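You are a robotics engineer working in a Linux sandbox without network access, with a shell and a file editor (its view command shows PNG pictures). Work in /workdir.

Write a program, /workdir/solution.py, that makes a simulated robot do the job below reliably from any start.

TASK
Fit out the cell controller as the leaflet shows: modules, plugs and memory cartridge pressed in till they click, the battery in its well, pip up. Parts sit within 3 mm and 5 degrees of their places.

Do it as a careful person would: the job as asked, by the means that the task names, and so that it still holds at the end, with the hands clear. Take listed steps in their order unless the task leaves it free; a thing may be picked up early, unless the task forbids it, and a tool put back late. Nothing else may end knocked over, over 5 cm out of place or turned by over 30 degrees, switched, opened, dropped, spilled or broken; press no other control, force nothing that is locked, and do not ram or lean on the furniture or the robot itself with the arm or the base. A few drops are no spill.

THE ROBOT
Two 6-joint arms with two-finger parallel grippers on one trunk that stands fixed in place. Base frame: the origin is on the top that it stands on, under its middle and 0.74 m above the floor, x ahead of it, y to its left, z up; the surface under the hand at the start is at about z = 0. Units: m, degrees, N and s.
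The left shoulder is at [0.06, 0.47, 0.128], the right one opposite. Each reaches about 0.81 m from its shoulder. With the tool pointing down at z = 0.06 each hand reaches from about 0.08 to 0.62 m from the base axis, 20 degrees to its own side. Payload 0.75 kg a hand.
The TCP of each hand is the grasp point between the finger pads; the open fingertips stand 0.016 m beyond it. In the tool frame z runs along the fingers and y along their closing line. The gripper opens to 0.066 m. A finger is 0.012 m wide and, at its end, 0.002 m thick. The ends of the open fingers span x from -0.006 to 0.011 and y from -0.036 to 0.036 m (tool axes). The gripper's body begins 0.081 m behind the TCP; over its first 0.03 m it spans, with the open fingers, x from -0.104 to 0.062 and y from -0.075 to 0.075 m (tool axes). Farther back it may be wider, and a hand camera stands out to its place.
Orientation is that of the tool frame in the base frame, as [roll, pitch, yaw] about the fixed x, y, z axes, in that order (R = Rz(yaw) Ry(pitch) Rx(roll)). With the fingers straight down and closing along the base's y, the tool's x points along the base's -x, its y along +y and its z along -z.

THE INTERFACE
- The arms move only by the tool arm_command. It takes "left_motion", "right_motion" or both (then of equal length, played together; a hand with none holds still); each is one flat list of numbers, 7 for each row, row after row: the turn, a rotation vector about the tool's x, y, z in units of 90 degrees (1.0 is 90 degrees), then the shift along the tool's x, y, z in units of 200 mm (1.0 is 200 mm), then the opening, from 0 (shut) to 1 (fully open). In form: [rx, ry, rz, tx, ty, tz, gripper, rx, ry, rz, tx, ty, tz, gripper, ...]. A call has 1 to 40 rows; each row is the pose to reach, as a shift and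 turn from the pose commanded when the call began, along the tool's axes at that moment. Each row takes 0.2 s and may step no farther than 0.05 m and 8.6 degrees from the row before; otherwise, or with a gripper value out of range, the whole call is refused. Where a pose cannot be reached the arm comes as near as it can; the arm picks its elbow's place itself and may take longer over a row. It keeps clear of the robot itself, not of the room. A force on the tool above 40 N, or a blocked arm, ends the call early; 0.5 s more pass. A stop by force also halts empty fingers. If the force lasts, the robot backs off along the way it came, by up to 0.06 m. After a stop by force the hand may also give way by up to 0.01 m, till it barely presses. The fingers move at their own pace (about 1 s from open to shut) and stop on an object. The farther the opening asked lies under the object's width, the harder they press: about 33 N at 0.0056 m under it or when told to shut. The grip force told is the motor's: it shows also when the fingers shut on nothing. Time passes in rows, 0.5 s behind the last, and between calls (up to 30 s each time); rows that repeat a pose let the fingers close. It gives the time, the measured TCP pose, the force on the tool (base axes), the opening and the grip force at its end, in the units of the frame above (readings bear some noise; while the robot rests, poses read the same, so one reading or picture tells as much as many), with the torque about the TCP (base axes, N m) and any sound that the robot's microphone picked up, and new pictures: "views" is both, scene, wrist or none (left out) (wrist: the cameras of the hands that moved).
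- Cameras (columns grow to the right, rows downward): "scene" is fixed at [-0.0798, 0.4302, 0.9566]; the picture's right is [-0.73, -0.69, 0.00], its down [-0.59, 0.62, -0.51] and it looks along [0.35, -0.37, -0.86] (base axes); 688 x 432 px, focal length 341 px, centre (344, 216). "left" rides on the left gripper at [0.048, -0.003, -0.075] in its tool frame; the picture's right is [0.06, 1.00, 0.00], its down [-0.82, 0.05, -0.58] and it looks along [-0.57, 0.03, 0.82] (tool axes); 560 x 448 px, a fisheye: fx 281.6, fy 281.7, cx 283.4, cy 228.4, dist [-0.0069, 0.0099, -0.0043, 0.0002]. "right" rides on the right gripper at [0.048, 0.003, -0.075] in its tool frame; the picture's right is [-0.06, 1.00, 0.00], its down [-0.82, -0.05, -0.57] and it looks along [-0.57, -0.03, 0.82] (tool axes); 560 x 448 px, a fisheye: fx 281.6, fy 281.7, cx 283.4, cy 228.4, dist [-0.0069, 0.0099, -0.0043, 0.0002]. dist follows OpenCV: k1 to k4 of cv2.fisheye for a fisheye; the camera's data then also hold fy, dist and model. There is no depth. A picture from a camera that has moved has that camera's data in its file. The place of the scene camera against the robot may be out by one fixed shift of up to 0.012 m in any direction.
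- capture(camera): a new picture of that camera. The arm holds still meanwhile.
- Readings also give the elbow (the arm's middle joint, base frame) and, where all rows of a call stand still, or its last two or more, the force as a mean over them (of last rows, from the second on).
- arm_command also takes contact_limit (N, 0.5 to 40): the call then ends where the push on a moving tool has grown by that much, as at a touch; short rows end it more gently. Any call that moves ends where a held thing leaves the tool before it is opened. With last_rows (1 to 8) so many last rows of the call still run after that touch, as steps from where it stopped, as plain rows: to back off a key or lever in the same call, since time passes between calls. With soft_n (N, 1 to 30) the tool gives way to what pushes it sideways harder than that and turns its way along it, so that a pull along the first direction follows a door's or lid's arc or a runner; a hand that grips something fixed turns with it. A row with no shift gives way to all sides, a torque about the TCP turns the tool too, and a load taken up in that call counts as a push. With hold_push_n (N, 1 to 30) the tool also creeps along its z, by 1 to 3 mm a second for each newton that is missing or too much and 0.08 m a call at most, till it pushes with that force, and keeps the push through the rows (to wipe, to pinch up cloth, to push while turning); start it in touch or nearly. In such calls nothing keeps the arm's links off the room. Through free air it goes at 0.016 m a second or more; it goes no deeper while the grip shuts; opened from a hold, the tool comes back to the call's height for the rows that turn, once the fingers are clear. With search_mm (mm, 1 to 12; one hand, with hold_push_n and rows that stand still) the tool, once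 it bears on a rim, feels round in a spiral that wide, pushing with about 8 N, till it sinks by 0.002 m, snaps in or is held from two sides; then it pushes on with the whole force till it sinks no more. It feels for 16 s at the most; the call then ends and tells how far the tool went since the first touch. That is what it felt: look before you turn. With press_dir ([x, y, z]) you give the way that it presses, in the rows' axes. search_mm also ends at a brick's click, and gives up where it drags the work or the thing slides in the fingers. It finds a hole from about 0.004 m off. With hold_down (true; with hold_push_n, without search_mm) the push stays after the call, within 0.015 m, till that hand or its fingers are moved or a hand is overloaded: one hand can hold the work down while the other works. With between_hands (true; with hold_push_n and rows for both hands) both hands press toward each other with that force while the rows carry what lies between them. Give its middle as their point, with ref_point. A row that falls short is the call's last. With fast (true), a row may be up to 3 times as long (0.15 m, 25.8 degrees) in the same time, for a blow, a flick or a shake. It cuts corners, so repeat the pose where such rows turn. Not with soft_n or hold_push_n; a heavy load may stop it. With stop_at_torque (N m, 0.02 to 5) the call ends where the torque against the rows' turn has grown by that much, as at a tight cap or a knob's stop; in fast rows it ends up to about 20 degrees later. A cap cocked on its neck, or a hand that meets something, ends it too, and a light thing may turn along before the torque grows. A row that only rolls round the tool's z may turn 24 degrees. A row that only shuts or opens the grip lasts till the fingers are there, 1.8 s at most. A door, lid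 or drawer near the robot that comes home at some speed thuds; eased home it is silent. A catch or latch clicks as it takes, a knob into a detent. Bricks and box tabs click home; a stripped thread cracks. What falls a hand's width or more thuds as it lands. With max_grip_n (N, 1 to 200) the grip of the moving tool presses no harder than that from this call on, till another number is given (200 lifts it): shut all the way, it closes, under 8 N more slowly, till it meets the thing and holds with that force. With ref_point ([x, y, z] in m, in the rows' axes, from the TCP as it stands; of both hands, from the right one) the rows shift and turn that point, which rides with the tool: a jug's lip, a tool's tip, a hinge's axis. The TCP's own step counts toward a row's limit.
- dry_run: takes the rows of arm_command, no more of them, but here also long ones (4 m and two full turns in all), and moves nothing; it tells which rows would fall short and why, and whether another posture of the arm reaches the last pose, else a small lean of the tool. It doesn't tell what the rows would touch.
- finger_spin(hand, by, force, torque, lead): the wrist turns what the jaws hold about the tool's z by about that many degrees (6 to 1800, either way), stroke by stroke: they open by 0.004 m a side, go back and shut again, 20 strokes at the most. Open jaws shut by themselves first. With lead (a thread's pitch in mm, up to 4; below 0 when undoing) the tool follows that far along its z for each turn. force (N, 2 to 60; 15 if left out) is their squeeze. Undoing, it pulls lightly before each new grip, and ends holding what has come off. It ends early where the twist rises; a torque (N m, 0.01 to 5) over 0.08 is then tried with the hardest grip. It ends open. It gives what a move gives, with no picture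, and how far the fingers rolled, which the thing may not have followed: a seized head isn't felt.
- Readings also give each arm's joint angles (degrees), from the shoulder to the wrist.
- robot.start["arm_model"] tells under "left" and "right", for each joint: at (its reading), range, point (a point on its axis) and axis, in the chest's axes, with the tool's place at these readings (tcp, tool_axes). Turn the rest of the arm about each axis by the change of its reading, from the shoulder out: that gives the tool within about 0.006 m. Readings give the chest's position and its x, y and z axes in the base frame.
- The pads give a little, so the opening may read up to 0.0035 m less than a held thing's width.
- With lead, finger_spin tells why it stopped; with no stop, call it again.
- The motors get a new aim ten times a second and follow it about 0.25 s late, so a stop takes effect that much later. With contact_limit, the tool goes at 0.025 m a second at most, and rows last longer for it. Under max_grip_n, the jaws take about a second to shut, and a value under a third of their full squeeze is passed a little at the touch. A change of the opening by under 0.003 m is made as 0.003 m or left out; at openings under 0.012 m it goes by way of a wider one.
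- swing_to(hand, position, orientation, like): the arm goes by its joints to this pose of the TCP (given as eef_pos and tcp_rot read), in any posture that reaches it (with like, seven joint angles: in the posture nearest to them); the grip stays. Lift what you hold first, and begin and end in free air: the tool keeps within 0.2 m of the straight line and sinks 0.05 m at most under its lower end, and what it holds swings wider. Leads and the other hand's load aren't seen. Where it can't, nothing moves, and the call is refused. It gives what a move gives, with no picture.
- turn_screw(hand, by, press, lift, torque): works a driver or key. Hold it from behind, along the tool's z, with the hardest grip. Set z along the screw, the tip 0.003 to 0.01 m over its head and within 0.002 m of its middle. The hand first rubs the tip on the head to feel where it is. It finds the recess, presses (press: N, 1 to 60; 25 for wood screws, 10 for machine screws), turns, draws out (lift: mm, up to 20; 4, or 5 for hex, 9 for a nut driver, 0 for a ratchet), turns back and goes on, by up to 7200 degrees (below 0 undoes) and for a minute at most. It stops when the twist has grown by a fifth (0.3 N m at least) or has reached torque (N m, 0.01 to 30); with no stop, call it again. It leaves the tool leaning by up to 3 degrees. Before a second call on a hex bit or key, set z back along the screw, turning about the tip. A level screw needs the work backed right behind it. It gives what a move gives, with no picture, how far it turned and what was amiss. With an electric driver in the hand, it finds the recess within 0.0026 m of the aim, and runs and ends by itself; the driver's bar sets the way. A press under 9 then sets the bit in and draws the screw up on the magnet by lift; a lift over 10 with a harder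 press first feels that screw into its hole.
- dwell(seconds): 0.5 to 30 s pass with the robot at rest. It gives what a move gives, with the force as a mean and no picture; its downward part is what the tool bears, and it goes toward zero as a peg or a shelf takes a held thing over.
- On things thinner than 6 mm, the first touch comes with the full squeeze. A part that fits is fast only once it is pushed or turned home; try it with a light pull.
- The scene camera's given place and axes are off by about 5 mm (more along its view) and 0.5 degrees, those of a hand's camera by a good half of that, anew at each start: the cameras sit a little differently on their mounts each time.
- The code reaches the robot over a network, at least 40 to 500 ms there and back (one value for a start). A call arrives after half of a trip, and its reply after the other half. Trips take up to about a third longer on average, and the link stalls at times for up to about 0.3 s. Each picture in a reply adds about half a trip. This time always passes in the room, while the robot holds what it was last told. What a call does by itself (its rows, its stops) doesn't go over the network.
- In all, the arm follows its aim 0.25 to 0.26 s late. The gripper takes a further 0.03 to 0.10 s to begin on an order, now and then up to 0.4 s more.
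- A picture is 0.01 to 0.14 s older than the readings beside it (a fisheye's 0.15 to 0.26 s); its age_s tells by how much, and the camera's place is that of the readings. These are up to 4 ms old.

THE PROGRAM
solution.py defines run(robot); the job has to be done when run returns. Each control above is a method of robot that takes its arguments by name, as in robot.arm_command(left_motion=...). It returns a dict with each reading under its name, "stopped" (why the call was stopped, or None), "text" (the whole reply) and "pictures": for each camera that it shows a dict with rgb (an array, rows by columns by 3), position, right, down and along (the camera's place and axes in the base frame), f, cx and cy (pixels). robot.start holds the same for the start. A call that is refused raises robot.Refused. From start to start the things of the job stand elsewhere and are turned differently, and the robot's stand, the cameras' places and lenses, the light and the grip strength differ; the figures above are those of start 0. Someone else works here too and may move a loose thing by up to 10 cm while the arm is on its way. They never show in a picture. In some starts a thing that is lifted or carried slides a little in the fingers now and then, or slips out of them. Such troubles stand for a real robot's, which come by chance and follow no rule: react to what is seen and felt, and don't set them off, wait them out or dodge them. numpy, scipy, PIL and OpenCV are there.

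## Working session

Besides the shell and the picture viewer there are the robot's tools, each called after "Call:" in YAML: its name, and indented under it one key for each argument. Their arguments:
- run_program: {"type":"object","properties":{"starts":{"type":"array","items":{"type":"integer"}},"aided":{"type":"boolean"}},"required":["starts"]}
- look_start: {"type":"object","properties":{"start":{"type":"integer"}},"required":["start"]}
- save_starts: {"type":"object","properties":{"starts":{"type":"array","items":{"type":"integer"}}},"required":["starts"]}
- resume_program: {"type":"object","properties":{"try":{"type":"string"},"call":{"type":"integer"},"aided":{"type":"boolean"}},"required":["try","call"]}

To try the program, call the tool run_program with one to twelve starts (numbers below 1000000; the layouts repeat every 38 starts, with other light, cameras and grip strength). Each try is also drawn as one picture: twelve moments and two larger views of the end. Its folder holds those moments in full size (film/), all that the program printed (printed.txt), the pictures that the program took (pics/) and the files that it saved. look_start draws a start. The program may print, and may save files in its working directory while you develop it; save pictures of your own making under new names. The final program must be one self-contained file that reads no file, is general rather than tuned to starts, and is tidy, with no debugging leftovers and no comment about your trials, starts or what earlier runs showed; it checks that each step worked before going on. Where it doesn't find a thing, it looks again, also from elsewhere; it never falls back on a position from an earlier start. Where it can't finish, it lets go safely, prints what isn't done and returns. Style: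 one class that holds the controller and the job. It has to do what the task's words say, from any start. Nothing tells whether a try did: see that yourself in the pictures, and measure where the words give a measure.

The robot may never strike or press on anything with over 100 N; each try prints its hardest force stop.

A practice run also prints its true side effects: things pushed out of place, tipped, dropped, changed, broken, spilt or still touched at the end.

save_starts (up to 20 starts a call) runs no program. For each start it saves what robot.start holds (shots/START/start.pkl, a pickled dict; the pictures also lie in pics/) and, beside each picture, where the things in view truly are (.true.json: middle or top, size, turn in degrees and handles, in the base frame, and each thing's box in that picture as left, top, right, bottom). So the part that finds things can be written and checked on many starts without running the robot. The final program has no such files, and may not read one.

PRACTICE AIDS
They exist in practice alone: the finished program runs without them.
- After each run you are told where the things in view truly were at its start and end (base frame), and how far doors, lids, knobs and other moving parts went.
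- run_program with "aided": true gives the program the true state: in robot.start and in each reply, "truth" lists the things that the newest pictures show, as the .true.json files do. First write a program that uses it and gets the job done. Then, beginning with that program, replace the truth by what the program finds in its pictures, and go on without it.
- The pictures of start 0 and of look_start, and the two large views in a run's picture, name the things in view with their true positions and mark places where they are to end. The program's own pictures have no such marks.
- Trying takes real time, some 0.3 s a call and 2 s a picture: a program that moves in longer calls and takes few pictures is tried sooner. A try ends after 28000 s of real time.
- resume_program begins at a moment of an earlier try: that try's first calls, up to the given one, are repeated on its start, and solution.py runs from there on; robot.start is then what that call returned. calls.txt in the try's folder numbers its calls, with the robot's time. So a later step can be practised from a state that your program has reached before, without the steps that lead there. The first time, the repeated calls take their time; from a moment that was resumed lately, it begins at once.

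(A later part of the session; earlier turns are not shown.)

```bash
cd /workdir && cat src/c_eye.py src/d_parts.py
```

```text
    # ---------------------------------------------------------------- pictures

    def picture(self, hand):
        """The hand's newest picture, with the arm's state."""
        shots = self.reply.get("pictures") or {}
        view = dict(shots.pop(hand) if hand in shots else self.robot.capture(camera=hand)["pictures"][hand])
        view.update(hand=hand, reading=self.reading[hand] + self.lash[hand], width=self.reply[hand + "_grip_width"])
        view["smooth"] = cv2.GaussianBlur(view["rgb"].astype(np.float32), (0, 0), 0.7)
        view["open"] = self.unhidden(view)
        return view

    def unhidden(self, view, fingers=True):
        """The pixels that show the room, and not the lens's rim or the fingers."""
        mask = np.zeros(view["rgb"].shape[:2], np.uint8)
        cv2.circle(mask, (int(view["cx"]), int(view["cy"])), int(1.06 * view["f"]), 1, -1)
        mask[:4] = mask[-20:] = mask[:, :4] = mask[:, -4:] = 0
        back = inv(self.lens(view["hand"]))
        rim = 3 + int(view["f"] / 0.09 * np.sqrt(self.covariance[7, 7] + self.covariance[25, 25]) * MM / 2)
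        for finger in self.fingers(view["width"]) * fingers:
            for z in np.unique(finger[:, 2]):
                pixels = self.project(view, apply(back, finger[abs(finger[:, 2] - z) < 0.009]))
                hull = cv2.convexHull(np.int32(pixels))
                cv2.fillConvexPoly(mask, hull, 0)
                cv2.polylines(mask, [hull], True, 0, 2 * rim)
        return mask > 0

    def camera(self, view):
        hand = view["hand"]
        return self.tool(hand, view["reading"] + self.errors[hand][:6]) @ self.lens(hand)

    @staticmethod
    def project(view, points):
        """Pixels of points given in the camera's frame."""
        radius = np.hypot(points[..., 0], points[..., 1]) + 1e-12
        angle = np.arctan2(radius, points[..., 2])
        bent = angle * np.polyval(np.r_[view["dist"][::-1], 1], angle ** 2) / radius
        return points[..., :2] * bent[..., None] * (view["f"], view["fy"]) + (view["cx"], view["cy"])

    @staticmethod
    def look_up(image, pixels):
        """Values of an image at pixels; nought outside."""
        column, row = np.moveaxis(np.rint(pixels).astype(int), -1, 0)
        inside = (column >= 0) & (row >= 0) & (column < image.shape[1]) & (row < image.shape[0])
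        values = image[row * inside, column * inside]
        values[~inside] = 0
        return values

    def flatten(self, view, image, T, xs, ys):
        """The image as it would lie on the plane z = 0 of T, which is given from the camera."""
        x, y = np.meshgrid(xs, ys)
        pixels = self.project(view, apply(T, np.stack([x, y, 0 * x], -1))).astype(np.float32)
        return cv2.remap(image, pixels[..., 0], pixels[..., 1], cv2.INTER_LINEAR)

    @staticmethod
    def shaded(points, eye, boxes):
        """Which points the boxes hide from the eye."""
        ray = unit(eye - points) + 1e-9
        near = (boxes[None, :, 0] + 0.1 * MM - points[:, None]) / ray[:, None]
        far = (boxes[None, :, 1] - 0.1 * MM - points[:, None]) / ray[:, None]
        enter, leave = np.minimum(near, far).max(-1), np.maximum(near, far).min(-1)
        return ((leave > enter) & (leave > 0)).any(1)

    def edge_candidates(self, view, pixels, normals, steps, reach):
        """The strongest edges across each sample: their offsets in pixels and their quality."""
        offsets = np.arange(-reach - 1.5, reach + 1.51, 0.5)
        profile = 0
        for side in (-1.5, 0, 1.5):
            at = pixels[:, None] + offsets[:, None] * normals[:, None] + side * normals[:, None, ::-1] * (1, -1)
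            profile = profile + cv2.remap(view["smooth"], *np.float32(np.moveaxis(at, -1, 0)), cv2.INTER_CUBIC) / 3
        slope = np.log(np.maximum(profile, 0) + 12)
        slope = slope[:, 2:] - slope[:, :-2]
        slope = np.where(steps.any(1)[:, None], (slope * steps[:, None]).sum(-1), np.linalg.norm(slope, axis=-1))
        before, peak, after = slope[:, :-2], slope[:, 1:-1], slope[:, 2:]
        offsets = offsets[2:-2] + 0.25 * (before - after) / np.minimum(before - 2 * peak + after, -1e-9)
        strength = np.where((peak >= before) & (peak > after) & (peak > 0), peak, 0)
        best = np.argsort(-strength, 1)[:, :4]
        strength = np.take_along_axis(strength, best, 1)
        quality = strength ** 2 / (strength ** 2 + 0.03 ** 2) * (0.5 + 0.5 * strength / (strength[:, :1] + 1e-9))
        return np.take_along_axis(offsets, best, 1), quality

    def fit(self, view, start, edges, solids, covariance, guesses=60):
        """Fits a model's edges to the picture, from the pose start (given from the camera) with that covariance.

        solids: (pose from the model, boxes) of what may hide edges.
        Returns the pose, the picture's information on it, and the share of the edges that were met."""
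        prior, root, moved = np.linalg.inv(covariance), np.linalg.cholesky(covariance), np.zeros(6)
        for coarse in (True, False, False):
            T = start @ from_twist(moved)
            eye = inv(T)[:3, 3]
            shown = edges(eye) if callable(edges) else edges
            shown = shown[self.look_up(view["open"], self.project(view, apply(T, shown[:, :3])))]
            for place, boxes in solids:
                shown = shown[~self.shaded(apply(inv(place), shown[:, :3]), apply(inv(place), eye), boxes)]
            if len(shown) < 12:
                return start, np.zeros((6, 6)), 0.0
            points = shown[:, :3]
            pixels = self.project(view, apply(T, points))
            rates = np.stack([self.project(view, apply(T, points + 1e-5 * d)) - pixels for d in (X, Y, Z)], -1) / 1e-5
            normals = unit(np.einsum("nij,nj->ni", rates, shown[:, 3:6]))[:, ::-1] * (-1, 1)
            rates = np.einsum("ni,nij->nj", normals, rates)
            side = np.where((rates * shown[:, 6:9]).sum(1) < 0, -1, 1)[:, None]
            J = np.c_[rates, np.cross(points, rates)] * side
            reach = np.clip(np.ceil(2.5 * np.linalg.norm(J @ root, axis=1).mean()), 3, 14) if coarse else 3
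            offsets, quality = self.edge_candidates(view, pixels, normals * side, shown[:, 9:], reach)
            tries = self.random.normal(size=(guesses if coarse else 1, 6)) @ root.T
            tries[0] = 0
            products = (J[:, :, None] * J[:, None]).reshape(-1, 36)
            for width in (3, 3, 2, 2, 2, 1.4, 1.4, 1, 1) if coarse else (1, 1, 0.7, 0.7):
                miss = offsets - (tries @ J.T)[..., None]
                match = quality * np.exp(-0.5 * (miss / width) ** 2)
                weight = 0.25 / width ** 2 / (match.sum(-1) + 0.15)
                information = ((match.sum(-1) * weight) @ products).reshape(-1, 6, 6)
                pull = ((match * miss).sum(-1) * weight) @ J - (tries + moved) @ prior
                tries = tries + 1.3 * np.linalg.solve(information + prior, pull[..., None])[..., 0]
            best = np.argmax(match.max(-1).sum(1) - ((tries + moved) @ prior * (tries + moved)).sum(1))
            moved = moved + tries[best]
        return start @ from_twist(moved), information[best], match[best].max(-1).mean()

    # ---------------------------------------------------------------- the rack, and calibration on it

    def rack_model(self):
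        edges = [outline(-139.5, 139.5, -55.2, 50.2, 3, "metal", 8), outline(-115.8, 115.8, -41.5, 33.4, RACK_TOP, step=8)]
        boxes = [box(-115.8, 115.8, -41.5, -26.7, 0, 20.2), box(-115.8, 115.8, 26.7, 33.4, 0, 20.2),
                 box(-115.8, 115.8, -41.5, -28.5, 0, RACK_TOP), box(-115.8, 115.8, 28.5, 33.4, 0, RACK_TOP)]
        wall = -115.8
        for x, width, label in zip(SLOTS.values(), SLOT_WIDTHS, LABELS):
            left, right = x - width / 2 - 0.7, x + width / 2 + 0.7
            edges += [outline(left + 1.7, right - 1.7, -38.5, -30.5, RACK_TOP, label),
                      outline(left, right, -26.7, 26.7, 20.2, step=8), outline(left, right, -26.7, 26.7, RACK_FLOOR, step=8),
                      outline(x - 6.9, x + 6.9, 7.4, 15.1, 19.3)]
            boxes += [box(wall, left, -27, 27, 0, 20.2), box(wall + 1.2, left - 1.2, -27, 27, 0, RACK_TOP)]
            wall = right
        boxes += [box(wall, 115.8, -27, 27, 0, 20.2), box(wall + 1.2, 115.8, -27, 27, 0, RACK_TOP)]
        return np.vstack(edges), np.array(boxes)

    def label_rows(self, view, guess, reach, count):
        """Places near the guess where blue, red, green and yellow lie in a row, as poses of the rack from the camera."""
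        middle = pose(np.array([49, -34.5, RACK_TOP]) * MM)
        plane = guess @ middle
        xs, ys = np.arange(-reach - 0.07, reach + 0.07, 0.002), np.arange(-reach - 0.02, reach + 0.02, 0.002)
        flat = self.flatten(view, view["smooth"], plane, xs, ys) + 4
        r, g, b = np.moveaxis(flat / flat.sum(-1, keepdims=True), -1, 0)
        maps = [cv2.blur(np.clip(m, 0, 0.15), (9, 3)) for m in (b - g, r - g, g - np.maximum(r, b), np.minimum(r, g) - b)]
        shapes = [(yaw, size) for yaw in range(-20, 21, 2) for size in (0.9, 0.95, 1, 1.05, 1.1)]
        scores = np.ones((len(shapes),) + r.shape, np.float32)
        for score, (yaw, size) in zip(scores, shapes):
            for i, m in enumerate(maps):
                shift = turn(Z, yaw)[:2, 0] * size * 15.5 * (1.5 - i)
                score *= cv2.warpAffine(m, np.c_[np.eye(2), shift], m.shape[::-1]) + 0.003
        best = scores.max(0)
        for _ in range(count):
            _, top, _, (column, row) = cv2.minMaxLoc(best)
            if top < 0.04 ** 4:
                return
            yaw, size = shapes[scores[:, row, column].argmax()]
            cv2.circle(best, (column, row), 15, 0, -1)
            place = apply(plane, np.array([xs[column], ys[row], 0])) / size
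            yield pose(place, plane[:3, :3] @ turn(Z, yaw)) @ inv(middle)

    def search_rack(self, view, guess, reach, count=1):
        """Finds the rack by its labels, then by all its edges."""
        edges, boxes = self.rack_model()
        labels = edges[(abs(edges[:, 1] + 0.0345) < 0.0045) & (edges[:, 2] > 0.021) & edges[:, 9:].any(1)]
        middle = pose(np.array([49, -34.5, RACK_TOP]) * MM)
        found = []
        for T in self.label_rows(view, guess, reach, count):
            loose = spread([4, 4, 8, 3, 3, 3], middle)
            for part in (labels[labels[:, 0] > -0.012], labels, edges, edges):
                T, information, score = self.fit(view, T, part, [(pose(), boxes)], loose)
                loose = np.linalg.inv(information / 6 + np.linalg.inv(spread([4, 4, 8, 3, 3, 3], middle)))
            found.append((T, information, score))
        return max(found, key=lambda f: f[2], default=(None, None, 0))

    def camera_rates(self, hand, q):
        """The camera's pose, and its twist for a change of each calibrated figure and of the rack's place."""
        points, axes, T = chain(q)
        local = T @ self.lens(hand)
        back, camera = adjoint(inv(local)), self.seat(hand) @ local
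        J = np.zeros((6, 39))
        first = 18 * HANDS.index(hand)
        J[:, first:first + 18] = np.hstack([back @ np.c_[np.cross(points, axes), axes].T * TWIST_UNIT[3],
                                            np.diag(TWIST_UNIT), back * TWIST_UNIT])
        J[:, 36:] = -(adjoint(inv(camera) @ self.rack) * TWIST_UNIT)[:, [0, 1, 5]]
        return camera, J

    def calibrate(self, view, T, information):
        """Adds a sighting of the rack and fits both arms' errors and the rack's place to all sightings."""
        A = adjoint(T)
        noise = A @ np.linalg.inv(information + np.eye(6)) @ A.T + spread([0.5, 0.5, 0.5, 0.15, 0.15, 0.15])
        self.sightings.append((view["hand"], view["reading"], T, np.linalg.inv(noise)))
        prior = 1 / np.r_[ARM_SPREAD, ARM_SPREAD, 1e3, 1e3, 1e3] ** 2
        for step in range(3):
            H, pull = np.diag(prior), -prior * np.r_[self.errors["left"], self.errors["right"], 0, 0, 0]
            for hand, reading, seen, weight in self.sightings:
                camera, J = self.camera_rates(hand, reading + self.errors[hand][:6])
                miss = to_twist(inv(camera) @ self.rack @ inv(seen))
                weight = weight / (1 + miss @ weight @ miss / 12) if step else weight
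                H, pull = H + J.T @ weight @ J, pull + J.T @ weight @ miss
            change = np.linalg.solve(H, pull)
            self.errors = {"left": self.errors["left"] + change[:18], "right": self.errors["right"] + change[18:36]}
            self.rack = self.rack @ pose(np.r_[change[36:38] * MM, 0], turn(Z, change[38]))
        self.covariance = np.linalg.inv(H)

    # ---------------------------------------------------------------- finding the parts

    def colours(self, view):
        """For each colour, how likely each pixel has it."""
        if "colours" not in view:
            pixels = view["smooth"][::3, ::3][view["open"][::3, ::3]]
            r, g, b = np.log(pixels + 6).T
            table = (abs(r - g + 0.33) < 0.16) & (abs(b - g - 0.03) < 0.11) & (g > 4.5)
            if table.sum() > 1700:
                self.table_colour[view["hand"]] = np.median(pixels[table], 0)
            r, g, b = np.moveaxis(np.log((view["smooth"] + 80) / (self.table_colour[view["hand"]] + 80)), -1, 0)
            view["tint"] = np.stack([r - g, b - g, g], -1)
            weights = np.float32(list(COLOURS.values()))
            scores = np.tensordot(weights[:, :3], view["tint"], (1, 2)) + weights[:, 3, None, None]
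            odds = np.exp(scores - scores.max(0))
            view["colours"] = dict(zip(COLOURS, odds * view["open"] / odds.sum(0)))
        return view["colours"]

    @staticmethod
    def layers(name):
        """A part as a stack of convex layers, each with its colour (None: any)."""
        (x, y, z), (_, colour, cap) = HALF[name], PARTS[name]
        colour, split = colour if colour in COLOURS else "grey", z - cap * MM
        if "battery" in name:
            ring = np.array([turn(Z, a)[:, 0] for a in range(0, 360, 30)])
            stack = [(None, 0.8 * x * ring, -z, -z), (colour, x * ring, -z, z), (None, 0.8 * x * ring, z, z)]
        else:
            ring = CORNERS[::2] * (x, y, 0)
            stack = [("grey", ring, -z, split), (colour, ring, split, z)][int(split < -z + MM):]
        return [(tone, np.vstack([ring + low * Z, ring + high * Z])) for tone, ring, low, high in stack]

    @staticmethod
    def resting(name, place, rest, yaw):
        return pose((*place[:2], abs(RESTS[rest][2]) @ HALF[name]), turn(Z, yaw) @ RESTS[rest])

    def on_level(self, view, pixel, height):
        """The point at that height which the pixel shows."""
        bent = (pixel - (view["cx"], view["cy"])) / (view["f"], view["fy"])
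        angle = np.linalg.norm(bent) + 1e-9
        camera = self.camera(view)
        ray = camera[:3, :3] @ np.r_[np.sin(angle) * bent / angle, np.cos(angle)]
        return camera[:3, 3] + ray * (height - camera[2, 3]) / min(ray[2], -0.05)

    def match(self, view, name, poses, reach):
        """Slides the part's coloured shape in each pose over the picture; gives the scores and the shifted poses."""
        camera, maps, layers = self.camera(view), self.colours(view), self.layers(name)
        back = inv(camera)
        size = np.linalg.norm(HALF[name])
        scale = min(1.0, 15 * np.linalg.norm(poses[0][:3, 3] - camera[:3, 3]) / (size * view["f"]))
        half, slack = 21, int(np.ceil(reach / size * 15)) + 1
        centre = self.project(view, apply(back, poses[0][:3, 3]))
        crop = np.c_[scale * np.eye(2), half + slack - scale * centre]
        tones = {tone for tone, _ in layers if tone}
        patch = {key: cv2.warpAffine(np.float32(image), crop, (2 * (half + slack) + 1,) * 2)
                 for key, image in [(tone, maps[tone]) for tone in tones | {"table"}] + [("open", view["open"])]}
        patch["other"] = 0.5 * patch["table"] + 0.5 * (patch["open"] - sum(patch[tone] for tone in tones))
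        results = []
        for T in poses:
            middle = self.project(view, apply(back, T[:3, 3]))
            drawn = np.zeros((2 * half + 1,) * 2, np.uint8)
            height = apply(inv(T), camera[:3, 3])[2]
            for index in np.argsort([-abs(height - corners[:, 2].mean()) for _, corners in layers]):
                pixels = (self.project(view, apply(back @ T, layers[index][1])) - middle) * scale + half
                cv2.fillConvexPoly(drawn, cv2.convexHull(np.int32((pixels + 0.07 * (half - pixels) / 2) * 16)), int(index) + 1, shift=4)
            areas = [(tone, np.isin(drawn, [i + 1 for i, layer in enumerate(layers) if layer[0] == tone])) for tone in tones]
            areas = [(tone, area) for tone, area in areas if area.sum() > 0.12 * np.count_nonzero(drawn)]
            areas.append(("other", (cv2.dilate(drawn, np.ones((7, 7))) > 0) & (drawn == 0)))
            score = 1
            for tone, area in areas:
                kernel = np.float32(area / (area.sum() + 1e-6))
                met, shown = (cv2.matchTemplate(patch[key], kernel, cv2.TM_CCORR) for key in (tone, "open"))
                score = score * (met + 0.02) / (0.75 * shown + 0.27)
            _, top, _, spot = cv2.minMaxLoc(score)
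            place = self.on_level(view, centre + (np.array(spot) - slack) / scale, T[2, 3])
            results.append((top, pose(place, T[:3, :3])))
        return results

    @staticmethod
    def top_edges(name):
        """The edges within a part's top: a plug's holes and screws, a module's sockets."""
        top, edges = HALF[name][2] / MM, []
        if "plug" in name:
            for y in (-9.1, 0, 9.1) if "supply" in name else (np.arange(6) - 2.5) * 5.1:
                edges += [circle(x, y, top, 1.65, "dark", 6) for x in (-4.05, 4.05)] + [circle(0, y, top, 1.2, "light", 4)]
        for other, (slot, x, y, _, yaw) in SEATS.items():
            if "module" not in other and name == slot + " module":
                dx, dy, _ = abs(turn(Z, yaw)) @ HALF[other] / MM + 1.4
                edges.append(circle(x, y, top, dx, count=18) if "battery" in other else outline(x - dx, x + dx, y - dy, y + dy, top, step=3))
        return edges

    def part_edges(self, name, eye):
        """The edges of a part that an eye at that place (in the part's frame) sees."""
        (x, y, z), (_, colour, cap) = HALF[name] / MM, PARTS[name]
        if "battery" in name:
            ring = [x * turn(Z, heading(eye) + a)[:, 0] for a in range(0, 360, 20)]
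        else:
            ring = [np.array(corner) for corner in ((x, y, 0), (-x, y, 0), (-x, -y, 0), (x, -y, 0))]
        sides = [(a, b, unit(np.cross(b - a, Z))) for a, b in zip(ring, ring[1:] + ring[:1])]
        facing = [normal @ (eye / MM - a) > 0 for a, _, normal in sides]
        step, edges = 4 if z > 20 else 2, []
        for (a, b, normal), front, before in zip(sides, facing, facing[-1:] + facing):
            if front != before or (front and len(ring) == 4):
                edges.append(edge(a - z * Z, a + z * Z, normal, step=step))
            for end in (-z, z):
                if front or (eye[2] / MM - end) * end > 0:
                    edges.append(edge(a + end * Z, b + end * Z, normal, step=step))
            if front and cap < 2 * z:
                edges.append(edge(a + (z - cap) * Z, b + (z - cap) * Z, Z, colour, step))
        if unit(eye / MM - z * Z)[2] > 0.35 and np.linalg.norm(eye) < 0.17:
            edges += self.top_edges(name)
        return np.vstack(edges)

    def fit_lying(self, view, name, T, sigma):
        """Refines the pose of a part that rests on the table; gives the pose and the share of its edges that were met."""
        camera = self.camera(view)
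        level = pose(axes=T[:3, :3].T)
        others = [(inv(T) @ place, np.array([(-HALF[other], HALF[other])])) for other, place in self.where.items()
                  if other != name and np.linalg.norm(place[:3, 3] - T[:3, 3]) < 0.12]
        spin = 0.01 if "battery" in name and abs(T[2, 2]) > 0.5 else 2.5 * sigma
        seen, _, score = self.fit(view, inv(camera) @ T, lambda eye: self.part_edges(name, eye), others,
                                  spread([sigma, sigma, 0.7, 0.3, 0.3, spin], level), 30)
        axes = levelled((camera @ seen)[:3, :3])
        return pose(self.on_level(view, self.project(view, seen[:3, 3]), T[2, 3]), axes), score

    def tints(self, view, T, points):
        """The tint at points of a part, and whether most of them show."""
        self.colours(view)
        pixels = self.project(view, apply(inv(self.camera(view)) @ T, points * MM))
        tint = cv2.remap(view["tint"], *np.float32(np.moveaxis(pixels, -1, 0)), cv2.INTER_LINEAR)
        return tint, self.look_up(view["open"], pixels).mean() > 0.8

    def marks(self, view, name, T):
        """How well the part's marks bear out that its top is where T has it: over 1 is sure, under -1 surely not."""
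        half, colour, cap = HALF[name] / MM, *PARTS[name][1:]
        eye = apply(inv(T), self.camera(view)[:3, 3]) / MM
        facing = (abs(eye) - half) / np.linalg.norm(eye)
        if "plug" in name:
            x, y = np.meshgrid(np.arange(-2, 2.1), np.arange(-12, 12.1, 0.5))
            tint, shown = self.tints(view, T, np.stack([x, y, 0 * x + np.sign(eye[2]) * half[2]], -1))
            screws = (tint - cv2.GaussianBlur(tint, (1, 0), sigmaX=0, sigmaY=4)).mean(1).std(0).sum()
            return np.sign(eye[2]) * np.log(screws / 0.03 + 0.01) * 2 * np.clip(4 * facing[2], 0, 1) * shown
        if "battery" in name:
            return 1.0
        axis = int(facing[1] > facing[0] and "module" in name)
        across, offset = np.meshgrid(np.linspace(-0.7, 0.7, 12) * half[1 - axis], [-4, -3, -2, 2, 3, 4])
        points = np.sign(eye[axis]) * half[axis] * np.eye(3)[axis] + across[..., None] * np.eye(3)[1 - axis]
        tint, shown = self.tints(view, T, points + (offset + (half[2] - cap if "module" in name else -6))[..., None] * Z)
        step = tint[3:].mean(0) - tint[:3].mean(0)
        step = np.c_[step[:, 0] + step[:, 2], step[:, 2], step[:, 1] + step[:, 2]]
        step = step @ unit(np.array(STEPS[colour], float))
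        return (np.median(step) if "module" in name else step.mean()) / 0.04 * shown * (facing[axis] > 0.15)

    def lettering(self, view, T):
        """How much more print a module's top bears at the back, where it belongs, than at the front."""
        x, y = np.meshgrid(np.arange(-9, 9.1, 0.5), np.arange(14.5, 20.6, 0.5))
        amounts = []
        for side in (1, -1):
            tint, shown = self.tints(view, T, np.stack([x, side * y, 0 * x + 29], -1))
            green = tint[..., 2] - tint[..., 2].mean(0)
            amounts.append((green - green.mean(1, keepdims=True)).std() + 0.01 if shown else np.nan)
        return np.nan_to_num(np.log(amounts[0] / amounts[1]))

    def recognise(self, view, name, place, reach, rests):
        """The part's best pose near that place in the picture, with the merit of its shape and the verdict of its marks."""
        capped = "module" in name and PARTS[name][1] in COLOURS
        found = []
        for rest in rests:
            on_end = rest in ("upright", "head")
            yaws = [0] if "battery" in name and on_end else range(0, 360 if capped and not on_end else 180, 15)
            score, T = max(self.match(view, name, [self.resting(name, place, rest, yaw) for yaw in yaws], reach), key=lambda f: f[0])
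            if score < 0.4:
                continue
            turns = (0,) if len(yaws) != 12 else (0, 180) if PARTS[name][1] in COLOURS else (0, 90, 180, 270)
            for angle in turns:
                fitted, edges = self.fit_lying(view, name, pose(T[:3, 3], turn(Z, angle) @ T[:3, :3]), 2.5)
                found.append((fitted, score + edges, self.marks(view, name, fitted)))
        return max(found, key=lambda f: 8 * f[1] + min(f[2], 3) + 0.02 * f[2], default=(None, 0, 0))
```

```bash
cd /workdir && cat src/e_find.py src/f_plan.py
```

```text
    # ---------------------------------------------------------------- looking round

    def viewpoints(self, hand, target, distances, leans, bearings=(-180, 180), count=200):
        """Tool poses from which the camera sees the target."""
        pick = self.random.uniform
        for _ in range(count):
            axes = turn(Z, pick(*bearings)) @ turn(Y, pick(*leans)) @ turn(Z, pick(-180, 180)) @ DOWN
            ray = unit(np.array([pick(-0.25, 0.05), pick(-0.1, 0.1), 1]))
            yield pose(target - axes @ (pick(*distances) * ray + self.lens(hand)[:3, 3]), axes)

    def look_from(self, hand, poses, value=lambda q: 0, gap=0.015):
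        """Goes to the best of the poses that is clear, and gives the picture from there."""
        obstacles = self.obstacles(hand)
        postures = [q for q in (self.joints_for(hand, T) for T in poses) if self.within_reach(hand, q)]
        for q in sorted(postures, key=lambda q: abs(q - self.joints(hand)).max() / 100 - value(q)):
            if self.clearance(hand, q, obstacles) > gap:
                self.take_turn(hand)
                self.widen(hand, 0.066)
                path = self.route(hand, self.joints(hand), q, obstacles)
                if path is not None and self.accepted(hand, path):
                    self.require(self.follow(hand, path, views="wrist"))
                    return self.picture(hand)
        return None

    def find_leaflet(self, views):
        """Fits the rim of the leaflet's white face to the pictures; tells whether its foot and a side were seen."""
        rim = outline(-210, 210, 4, 300, 0, step=20)
        probes = apply(LEAFLET_FACE, rim[:, :3] + np.array([4, 12, 30, -4, -12, -30])[:, None, None] * MM * rim[:, 6:9])
        mean, deviation = np.array([self.rack[0, 3] + 0.3, self.rack[1, 3], -90]), np.array([0.08, 0.12, 12])
        for view in views:
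            self.colours(view)
            view["white"] = np.clip((view["tint"] @ (1, -1, 0) - 0.05) / 0.07, 0, 1) * (view["tint"][..., 2] > -0.35)
        for _ in range(6):
            tries = mean + deviation * self.random.normal(size=(1000, 3))
            points = np.array([apply(pose((x, y, 0), turn(Z, yaw)), probes) for x, y, yaw in tries])
            scores = 0
            for view in views:
                pixels = self.project(view, apply(inv(self.camera(view)), points))
                white, shown = self.look_up(view["white"], pixels), self.look_up(view["open"], pixels)
                scores = scores + ((white[:, :3] - white[:, 3:]) * shown[:, :3] * shown[:, 3:]).mean(1)
            best = np.argsort(-scores.sum(1))[:15]
            mean, deviation = tries[best].mean(0), 1.2 * tries[best].std(0)
        foot, left, right = [scores[best[0], rim[:, 6:9] @ inward > 0.9].mean() for inward in (Y, X, -X)]
        self.note("leaflet", mean, foot, left, right)  #D
        if foot > 0.5 and left + right > 0.5:
            self.leaflet = pose((*mean[:2], 0), turn(Z, mean[2]))
        return self.leaflet is not None

    def sight_rack(self, view):
        """Finds the rack in the picture, and calibrates on it."""
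        camera = self.camera(view)
        if self.rack is None:
            T, information, score = self.search_rack(view, inv(camera) @ pose((0.24, 0, 0), turn(Z, -90)), 0.16, 3)
        else:
            T, information, score = self.search_rack(view, inv(camera) @ self.rack, 0.05, 2)
        self.note("rack %.2f" % score, score and self.rack is not None and to_twist(T @ inv(self.rack) @ camera) / TWIST_UNIT)  #D
        if score < 0.52:
            return False
        if self.rack is None:
            self.rack = pose((camera @ T)[:3, 3] * (1, 1, 0), turn(Z, heading((camera @ T)[:3, 0])))
        self.calibrate(view, T, information)
        return True

    def find_workplace(self):
        """Finds the rack and the leaflet from well back, where the hands have room in any case."""
        for hand in HANDS:
            self.require(self.slide(hand, pose((0.22, self.tool(hand)[1, 3], 0.27), self.tool(hand)[:3, :3]), 1.0))
        views = []
        for hand, pitch, yaw in (("left", 0, 0), ("left", 6, -22), ("left", 12, 15), ("left", -15, 0),
                                 ("right", 0, 0), ("right", 6, 22), ("right", 12, -15), ("right", -15, 0)):
            self.take_turn(hand)
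            place = (0.19, 0.17 * SHOULDER[hand][1], 0.25)
            self.travel(hand, pose(place, turn(Z, yaw) @ turn(Y, -pitch) @ DOWN), views="wrist")
            view = self.picture(hand)
            if self.sight_rack(view):
                views.append(view)
                if len(views) > 1 and self.find_leaflet(views):
                    return
        raise Trouble("the rack and the leaflet are not to be seen")

    def calibrate_arm(self, hand):
        """Looks at the rack from the postures that tell most about the arm's errors."""
        weight = np.linalg.inv(spread([0.7, 0.7, 0.7, 0.2, 0.2, 0.2]))

        def gain(q):
            J = self.camera_rates(hand, q)[1]
            return np.linalg.slogdet(np.eye(6) + weight @ J @ self.covariance @ J.T)[1]

        target, good = apply(self.rack, np.array([0.03, -0.01, 0.02])), 0
        for _ in range(16):
            view = self.look_from(hand, self.viewpoints(hand, target, (0.18, 0.3), (0, 40), count=300), gain, 0.03)
            good += view is not None and self.sight_rack(view)
            if good == 8:
                return
        if good < 4:
            raise Trouble(f"the {hand} camera does not see the rack")

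    def missing(self):
        return [name for name in PARTS if name not in self.where and name != self.load]

    def lose(self, name, place):
        self.note("lost", name, place)  #D
        self.where.pop(name, None)
        self.inspected.discard(name)
        self.last_seen[name] = place

    def rests(self, name, doubting=False):
        """The ways in which to expect a part to rest."""
        if doubting or name in self.tumbled:
            return ("upright", "side") if "battery" in name else tuple(RESTS)
        if name in self.where:
            return (max(RESTS, key=lambda rest: RESTS[rest][2] @ self.where[name][2, :3]),)
        return ("upright",) if "battery" in name else ("side", "upright") if name in self.last_seen else ("side",)

    def patches(self, view, tone):
        """Places and sizes of the patches of one colour that no known thing accounts for."""
        eye = self.camera(view)[:3, 3]
        mask = cv2.morphologyEx(np.uint8(self.colours(view)[tone] > 0.5), cv2.MORPH_OPEN, np.ones((3, 3)))
        _, _, stats, centres = cv2.connectedComponentsWithStats(mask)
        for area, centre in zip(stats[1:, 4], centres[1:]):
            place = self.on_level(view, centre, 0.015)
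            far = np.linalg.norm(place - eye)
            if far < 0.48 and self.on_table(place):
                obstacles = self.obstacles(view["hand"], self.missing())
                if min(self.distance(point, obstacles) for point in np.linspace(place, eye, 30)[:-4]) > 0.002:
                    yield place, np.sqrt(area) * far / view["f"]

    def spot(self, view, doubting):
        """Notes the missing parts that the picture shows."""
        for tone in (*list(COLOURS)[2:], "grey"):
            for place, size in self.patches(view, tone):
                found = []
                for name in self.missing():
                    bulk = np.cbrt(np.prod(2 * HALF[name]))
                    if tone == (PARTS[name][1] if PARTS[name][1] in COLOURS else "grey") and 0.45 < size / bulk < 1.7:
                        reach = 0.6 * bulk if "module" in name and tone != "grey" else 0.3 * bulk + 0.003
                        T, merit, verdict = self.recognise(view, name, place, reach, self.rests(name, doubting))
                        if merit > 1.1 and (verdict > 2.5 or "module" not in name):
                            found.append(("module" in name, verdict, name, T))
                if found:
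                    name, T = max(found, key=lambda f: f[:2])[2:]
                    for other, near in list(self.where.items()):
                        if other not in self.fitted and np.all(abs(apply(inv(T), near[:3, 3])) < HALF[name] + 0.004):
                            self.lose(other, near[:3, 3])
                    self.where[name] = T
                    self.note_pose("spot", name, T)  #D

    def survey(self):
        """Looks over the table till each part has a place; first where one has gone missing."""
        points = np.array([(x, y, 0.01) for x in np.arange(-0.06, 0.7, 0.04) for y in np.arange(-0.6, 0.61, 0.04)])
        fixed = self.obstacles(self.working, PARTS)
        points = points[[self.on_table(p) and self.distance(p, fixed) > 0.01 for p in points]]
        unseen = np.exp(-(np.linalg.norm(points - (0.25, 0, 0), axis=1) / 0.6) ** 4)
        for name in set(self.missing()) & set(self.last_seen):
            unseen *= 1 + 40 * np.exp(-(np.linalg.norm((points - self.last_seen[name])[:, :2], axis=1) / 0.13) ** 2)
        for count in range(30):
            if not self.missing():
                return
            if count == 15:
                for name in set(self.where) - set(self.fitted):
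                    self.lose(name, self.where[name][:3, 3])
            sides = {hand: unseen * (np.linalg.norm(points - SHOULDER[hand], axis=1) < 0.56) for hand in HANDS}
            hand = max(HANDS, key=lambda h: sides[h].sum() * (2.5 if h == self.working else 1))
            optics = dict(self.robot.start["pictures"][hand], hand=hand, width=0.066)
            mask = self.unhidden(optics)

            def shown(q):
                local = apply(inv(self.tool(hand, q) @ self.lens(hand)), points)
                return self.look_up(mask, self.project(optics, local)) * (np.linalg.norm(local, axis=1) < 0.42)

            targets = self.random.choice(points, 40, p=sides[hand] / sides[hand].sum())
            poses = [T for target in targets for T in self.viewpoints(hand, target, (0.22, 0.32), (0, 35), count=8)]
            view = self.look_from(hand, poses, lambda q: 6 * unseen @ shown(q) / sides[hand].sum(), 0.025)
            if view is not None:
                unseen[shown(self.joints(hand))] *= 0.15
                self.spot(view, count >= 10)
        if self.missing():
            raise Trouble("not found: " + ", ".join(self.missing()))

    def review(self, view):
        """Gives up the loose parts whose places show bare table."""
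        bare = cv2.erode(np.uint8(self.colours(view)["table"] > 0.6), np.ones((9, 9)))
        back = inv(self.camera(view))
        for name, T in list(self.where.items()):
            local = apply(back @ T, 0.6 * CORNERS * HALF[name])
            if name not in self.fitted and np.linalg.norm(local[0]) < 0.25 and self.look_up(bare, self.project(view, local)).all():
                self.lose(name, T[:3, 3])

    def inspect(self, name):
        """Looks at a part closely, till it is sure where the part lies and which end is its top."""
        misses = 0
        for count in range(7):
            T = self.where[name]
            bearing = heading(T[:3, 2]) + 180 * (count % 2)
            bearings = (bearing - 35, bearing + 35) if count % 3 else (-180, 180)
            leans = (20 + 3 * count, 40 + 3 * count)
            hands = sorted(HANDS, key=lambda h: np.linalg.norm(T[:3, 3] - SHOULDER[h]) - 0.15 * (h == self.working))
            views = (self.look_from(h, self.viewpoints(h, T[:3, 3], (0.15, 0.21), leans, bearings)) for h in hands)
            view = next(filter(None, views), None)
            if view is None:
                continue
            self.review(view)
            if self.missing():
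                return
            seen, merit, verdict = self.recognise(view, name, T[:3, 3], 0.02, self.rests(name, misses > 1))
            self.note_pose("inspect %.2f %.1f" % (merit, verdict), name, seen)  #D
            if merit < 1.1 or verdict < -1:
                misses += 1
                continue
            self.where[name] = seen
            if verdict > (2.5 if "module" in name else 0.8):
                self.inspected.add(name)
                return
        self.lose(name, self.where[name][:3, 3])
        raise Trouble("it cannot be made out")

    # ---------------------------------------------------------------- choosing grips and places

    @staticmethod
    def seat_of(name):
        """Where a part belongs, in the rack's frame."""
        module, x, y, z, yaw = SEATS[name]
        return pose(np.array([SLOTS[module] + x, y, z]) * MM, turn(Z, yaw))

    @staticmethod
    def grip_at(name, T, across, tilt):
        """The tool pose that takes a part across that direction; with a positive tilt the camera side is up."""
        level = np.c_[np.cross(Z, across), across, -Z]
        axes = level @ turn(Y, tilt)
        depth = 0.008
        for face in (-Z, np.sign(tilt) * level[:, 0])[:1 + (tilt in TURNING_TILTS)]:
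            extent = abs(face @ T[:3, :3]) @ HALF[name]
            depth = min(depth, (extent - 0.0032 - 0.0047 * abs(axes[:, 0] @ face)) / (axes[:, 2] @ face))
        if tilt == 0 and T[2, 2] > 0.9:
            depth = GRIP_DEPTH[name.split()[-1]] * MM - HALF[name][2]
        return pose(T[:3, 3] + (depth - 0.016) * axes[:, 2] - 0.002 * axes[:, 0], axes)

    @staticmethod
    def gap(name, grip):
        """The width of the part between the fingers; grip: the part in the tool's frame."""
        return 2 * HALF[name][np.argmax(abs(grip[1, :3]))]

    @staticmethod
    def hover(name, T, tool):
        """The tool pose above a grip, with the fingertips clear of the part."""
        top = T[2, 3] + abs(T[2, :3]) @ HALF[name]
        return pose((top + 0.018 - apply(tool, 0.016 * Z)[2]) * Z) @ tool

    def ease(self, hand, tool, obstacles, width, rise=0.04):
        """How well the hand can come down to that pose: over nought if it can."""
        postures = [self.joints_for(hand, pose(up * Z) @ tool) for up in (0, rise)]
        if not all(self.within_reach(hand, q) for q in postures):
            return -1
        room = min(self.clearance(hand, q, obstacles, min(width, 0.066)) for q in postures)
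        return -1 if room < 0 else 1 + min(room, 0.004) * 100 - max(0, 45 - postures[0][2]) / 60

    def options(self, name, T, tilts=(0, 20, -20, -40) + TURNING_TILTS):
        """The grips that are open for a part at T: ease, hand, tool pose and tilt."""
        if "battery" in name and abs(T[2, 2]) > 0.9:
            directions = [turn(Z, angle)[:, 0] for angle in range(0, 360, 30)]
        elif "battery" in name:
            directions = [sign * np.cross(Z, T[:3, 2]) for sign in (-1, 1)]
        else:
            directions = [sign * T[:3, axis] for axis in range(3) for sign in (-1, 1) if abs(T[2, axis]) < 0.5]
        for hand in HANDS:
            obstacles = self.obstacles(hand, (name,))
            for across in directions:
                for tilt in tilts:
                    tool = self.grip_at(name, T, unit(across * (1, 1, 0)), tilt)
                    ease = self.ease(hand, tool, obstacles, self.gap(name, inv(tool) @ T) + 0.014)
                    if ease > 0:
                        yield ease, hand, tool, tilt

    def fitting_grips(self, name, T):
        """The ways in which a part at T can be taken and fitted: ease, hand, tool pose and the pose at its seat."""
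        if T[2, 2] < 0.9:
            return
        for ease, hand, tool, _ in self.options(name, T, (0,)):
            grip, seat = inv(tool) @ T, self.rack @ self.seat_of(name)
            if "battery" in name:
                goals = [pose(seat[:3, 3], turn(Z, angle) @ seat[:3, :3] @ DOWN @ grip[:3, :3]) for angle in (0, 180)]
            else:
                goals = [seat] * (abs(grip[1, 1]) > 0.9).item()
            for goal in goals:
                reach = self.ease(hand, pose(0.002 * Z) @ goal @ inv(grip), self.obstacles(hand, (name,)), self.gap(name, grip) + 0.006, 0.08)
                if reach > 0:
                    yield ease + reach, hand, tool, goal

    def moves_left(self, name, T):
        """A rough count of the moves that a part at T needs before it can be fitted."""
        best = max((grip[0] for grip in self.fitting_grips(name, T)), default=0)
        if best:
            return 0.9 - 0.3 * best
        away = np.linalg.norm((self.rack @ self.seat_of(name) - T)[:2, 3])
        if T[2, 2] > 0.9:
            return 1 + away
        turning = [ease for ease, _, tool, _ in self.options(name, T, TURNING_TILTS) if T[2, 2] < -0.5 or tool[:3, 2] @ T[:3, 2] < 0]
        return away - 2 * T[2, 2] + (2.2 - 0.3 * max(turning) if turning else 4)

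    def places(self, name, hand, grip, axes, count):
        """Poses on the table where the hand can set down a part that it holds by that grip, turned about z from axes."""
        obstacles, near = self.obstacles(hand, (name,)), self.rack @ self.seat_of(name)
        radius = np.linalg.norm((abs(axes) @ HALF[name])[:2]) + 0.012
        for _ in range(count):
            spot = near[:3, 3] + self.random.normal(size=3) * (0.13, 0.17, 0)
            T = pose((*spot[:2], abs(axes[2]) @ HALF[name]), turn(Z, self.random.uniform(0, 360)) @ axes)
            if self.on_table(T[:3, 3], 0.1) and self.distance(T[:3, 3], obstacles) > radius:
                ease = self.ease(hand, T @ inv(grip), obstacles, self.gap(name, grip) + 0.014)
                if ease > 0:
                    yield ease, T

    def moves(self, name, turning):
        """Ways to set a part down elsewhere, with or without a quarter turn toward upright: cost, hand, tool pose and goal."""
        T, seat = self.where[name], self.rack @ self.seat_of(name)
        grips = {hand: [] for hand in HANDS}
        for ease, hand, tool, tilt in sorted(self.options(name, T), key=lambda option: abs(option[3]) / 300 - option[0]):
            axes = turn(tool[:3, 1], -90 * np.sign(tilt) * turning) @ T[:3, :3]
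            if (tilt in TURNING_TILTS) == turning and (axes[2, 2] > T[2, 2] + 0.5 or not turning):
                grips[hand].append((ease, tool, axes))
        for hand in HANDS:
            for ease, tool, axes in grips[hand][:3]:
                spots = [(0.5 * np.linalg.norm((goal - T)[:2, 3]) + np.linalg.norm((goal - seat)[:2, 3]) - 0.3 * (ease + landing), goal)
                         for landing, goal in self.places(name, hand, inv(tool) @ T, axes, 300)]
                for cost, goal in sorted(spots, key=lambda spot: spot[0])[:8]:
                    yield cost + self.moves_left(name, goal), hand, tool, goal

    def feasible(self, name, hand, tool, goal):
        """Whether the hand has a way to that grip, and on to the goal, which the robot accepts."""
        self.take_turn(hand)
        T, obstacles = self.where[name], self.obstacles(hand, (name,))
        end = goal @ inv(T) @ tool
        above, over = self.hover(name, T, tool), pose(0.07 * Z) @ end
        stops = self.joints(hand), self.joints_for(hand, above), self.joints_for(hand, over)
        legs = [self.route(hand, start, stop, obstacles) for start, stop in zip(stops, stops[1:])]
        return all(leg is not None for leg in legs) and self.accepted(hand, [*legs[0], *self.line(hand, above, tool)]) \
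            and self.accepted(hand, [*legs[0][::3], *legs[1], *self.line(hand, over, end)])

    def plan(self, name):
        """The hand, grip and goal that bring a part into its seat, or nearest to being fitted."""
        for _, hand, tool, goal in sorted(self.fitting_grips(name, self.where[name]), key=lambda grip: -grip[0])[:6]:
            if self.feasible(name, hand, tool, goal):
                return hand, tool, goal, True
        plans = list(self.moves(name, True))
        if min((plan[0] for plan in plans), default=1) > 0.3:
            plans += self.moves(name, False)
        for _, hand, tool, goal in sorted(plans, key=lambda plan: plan[0] + 0.1 * (plan[1] != self.working))[:40]:
            if self.feasible(name, hand, tool, goal):
                return hand, tool, goal, False
        raise Trouble("no grip is free")
```

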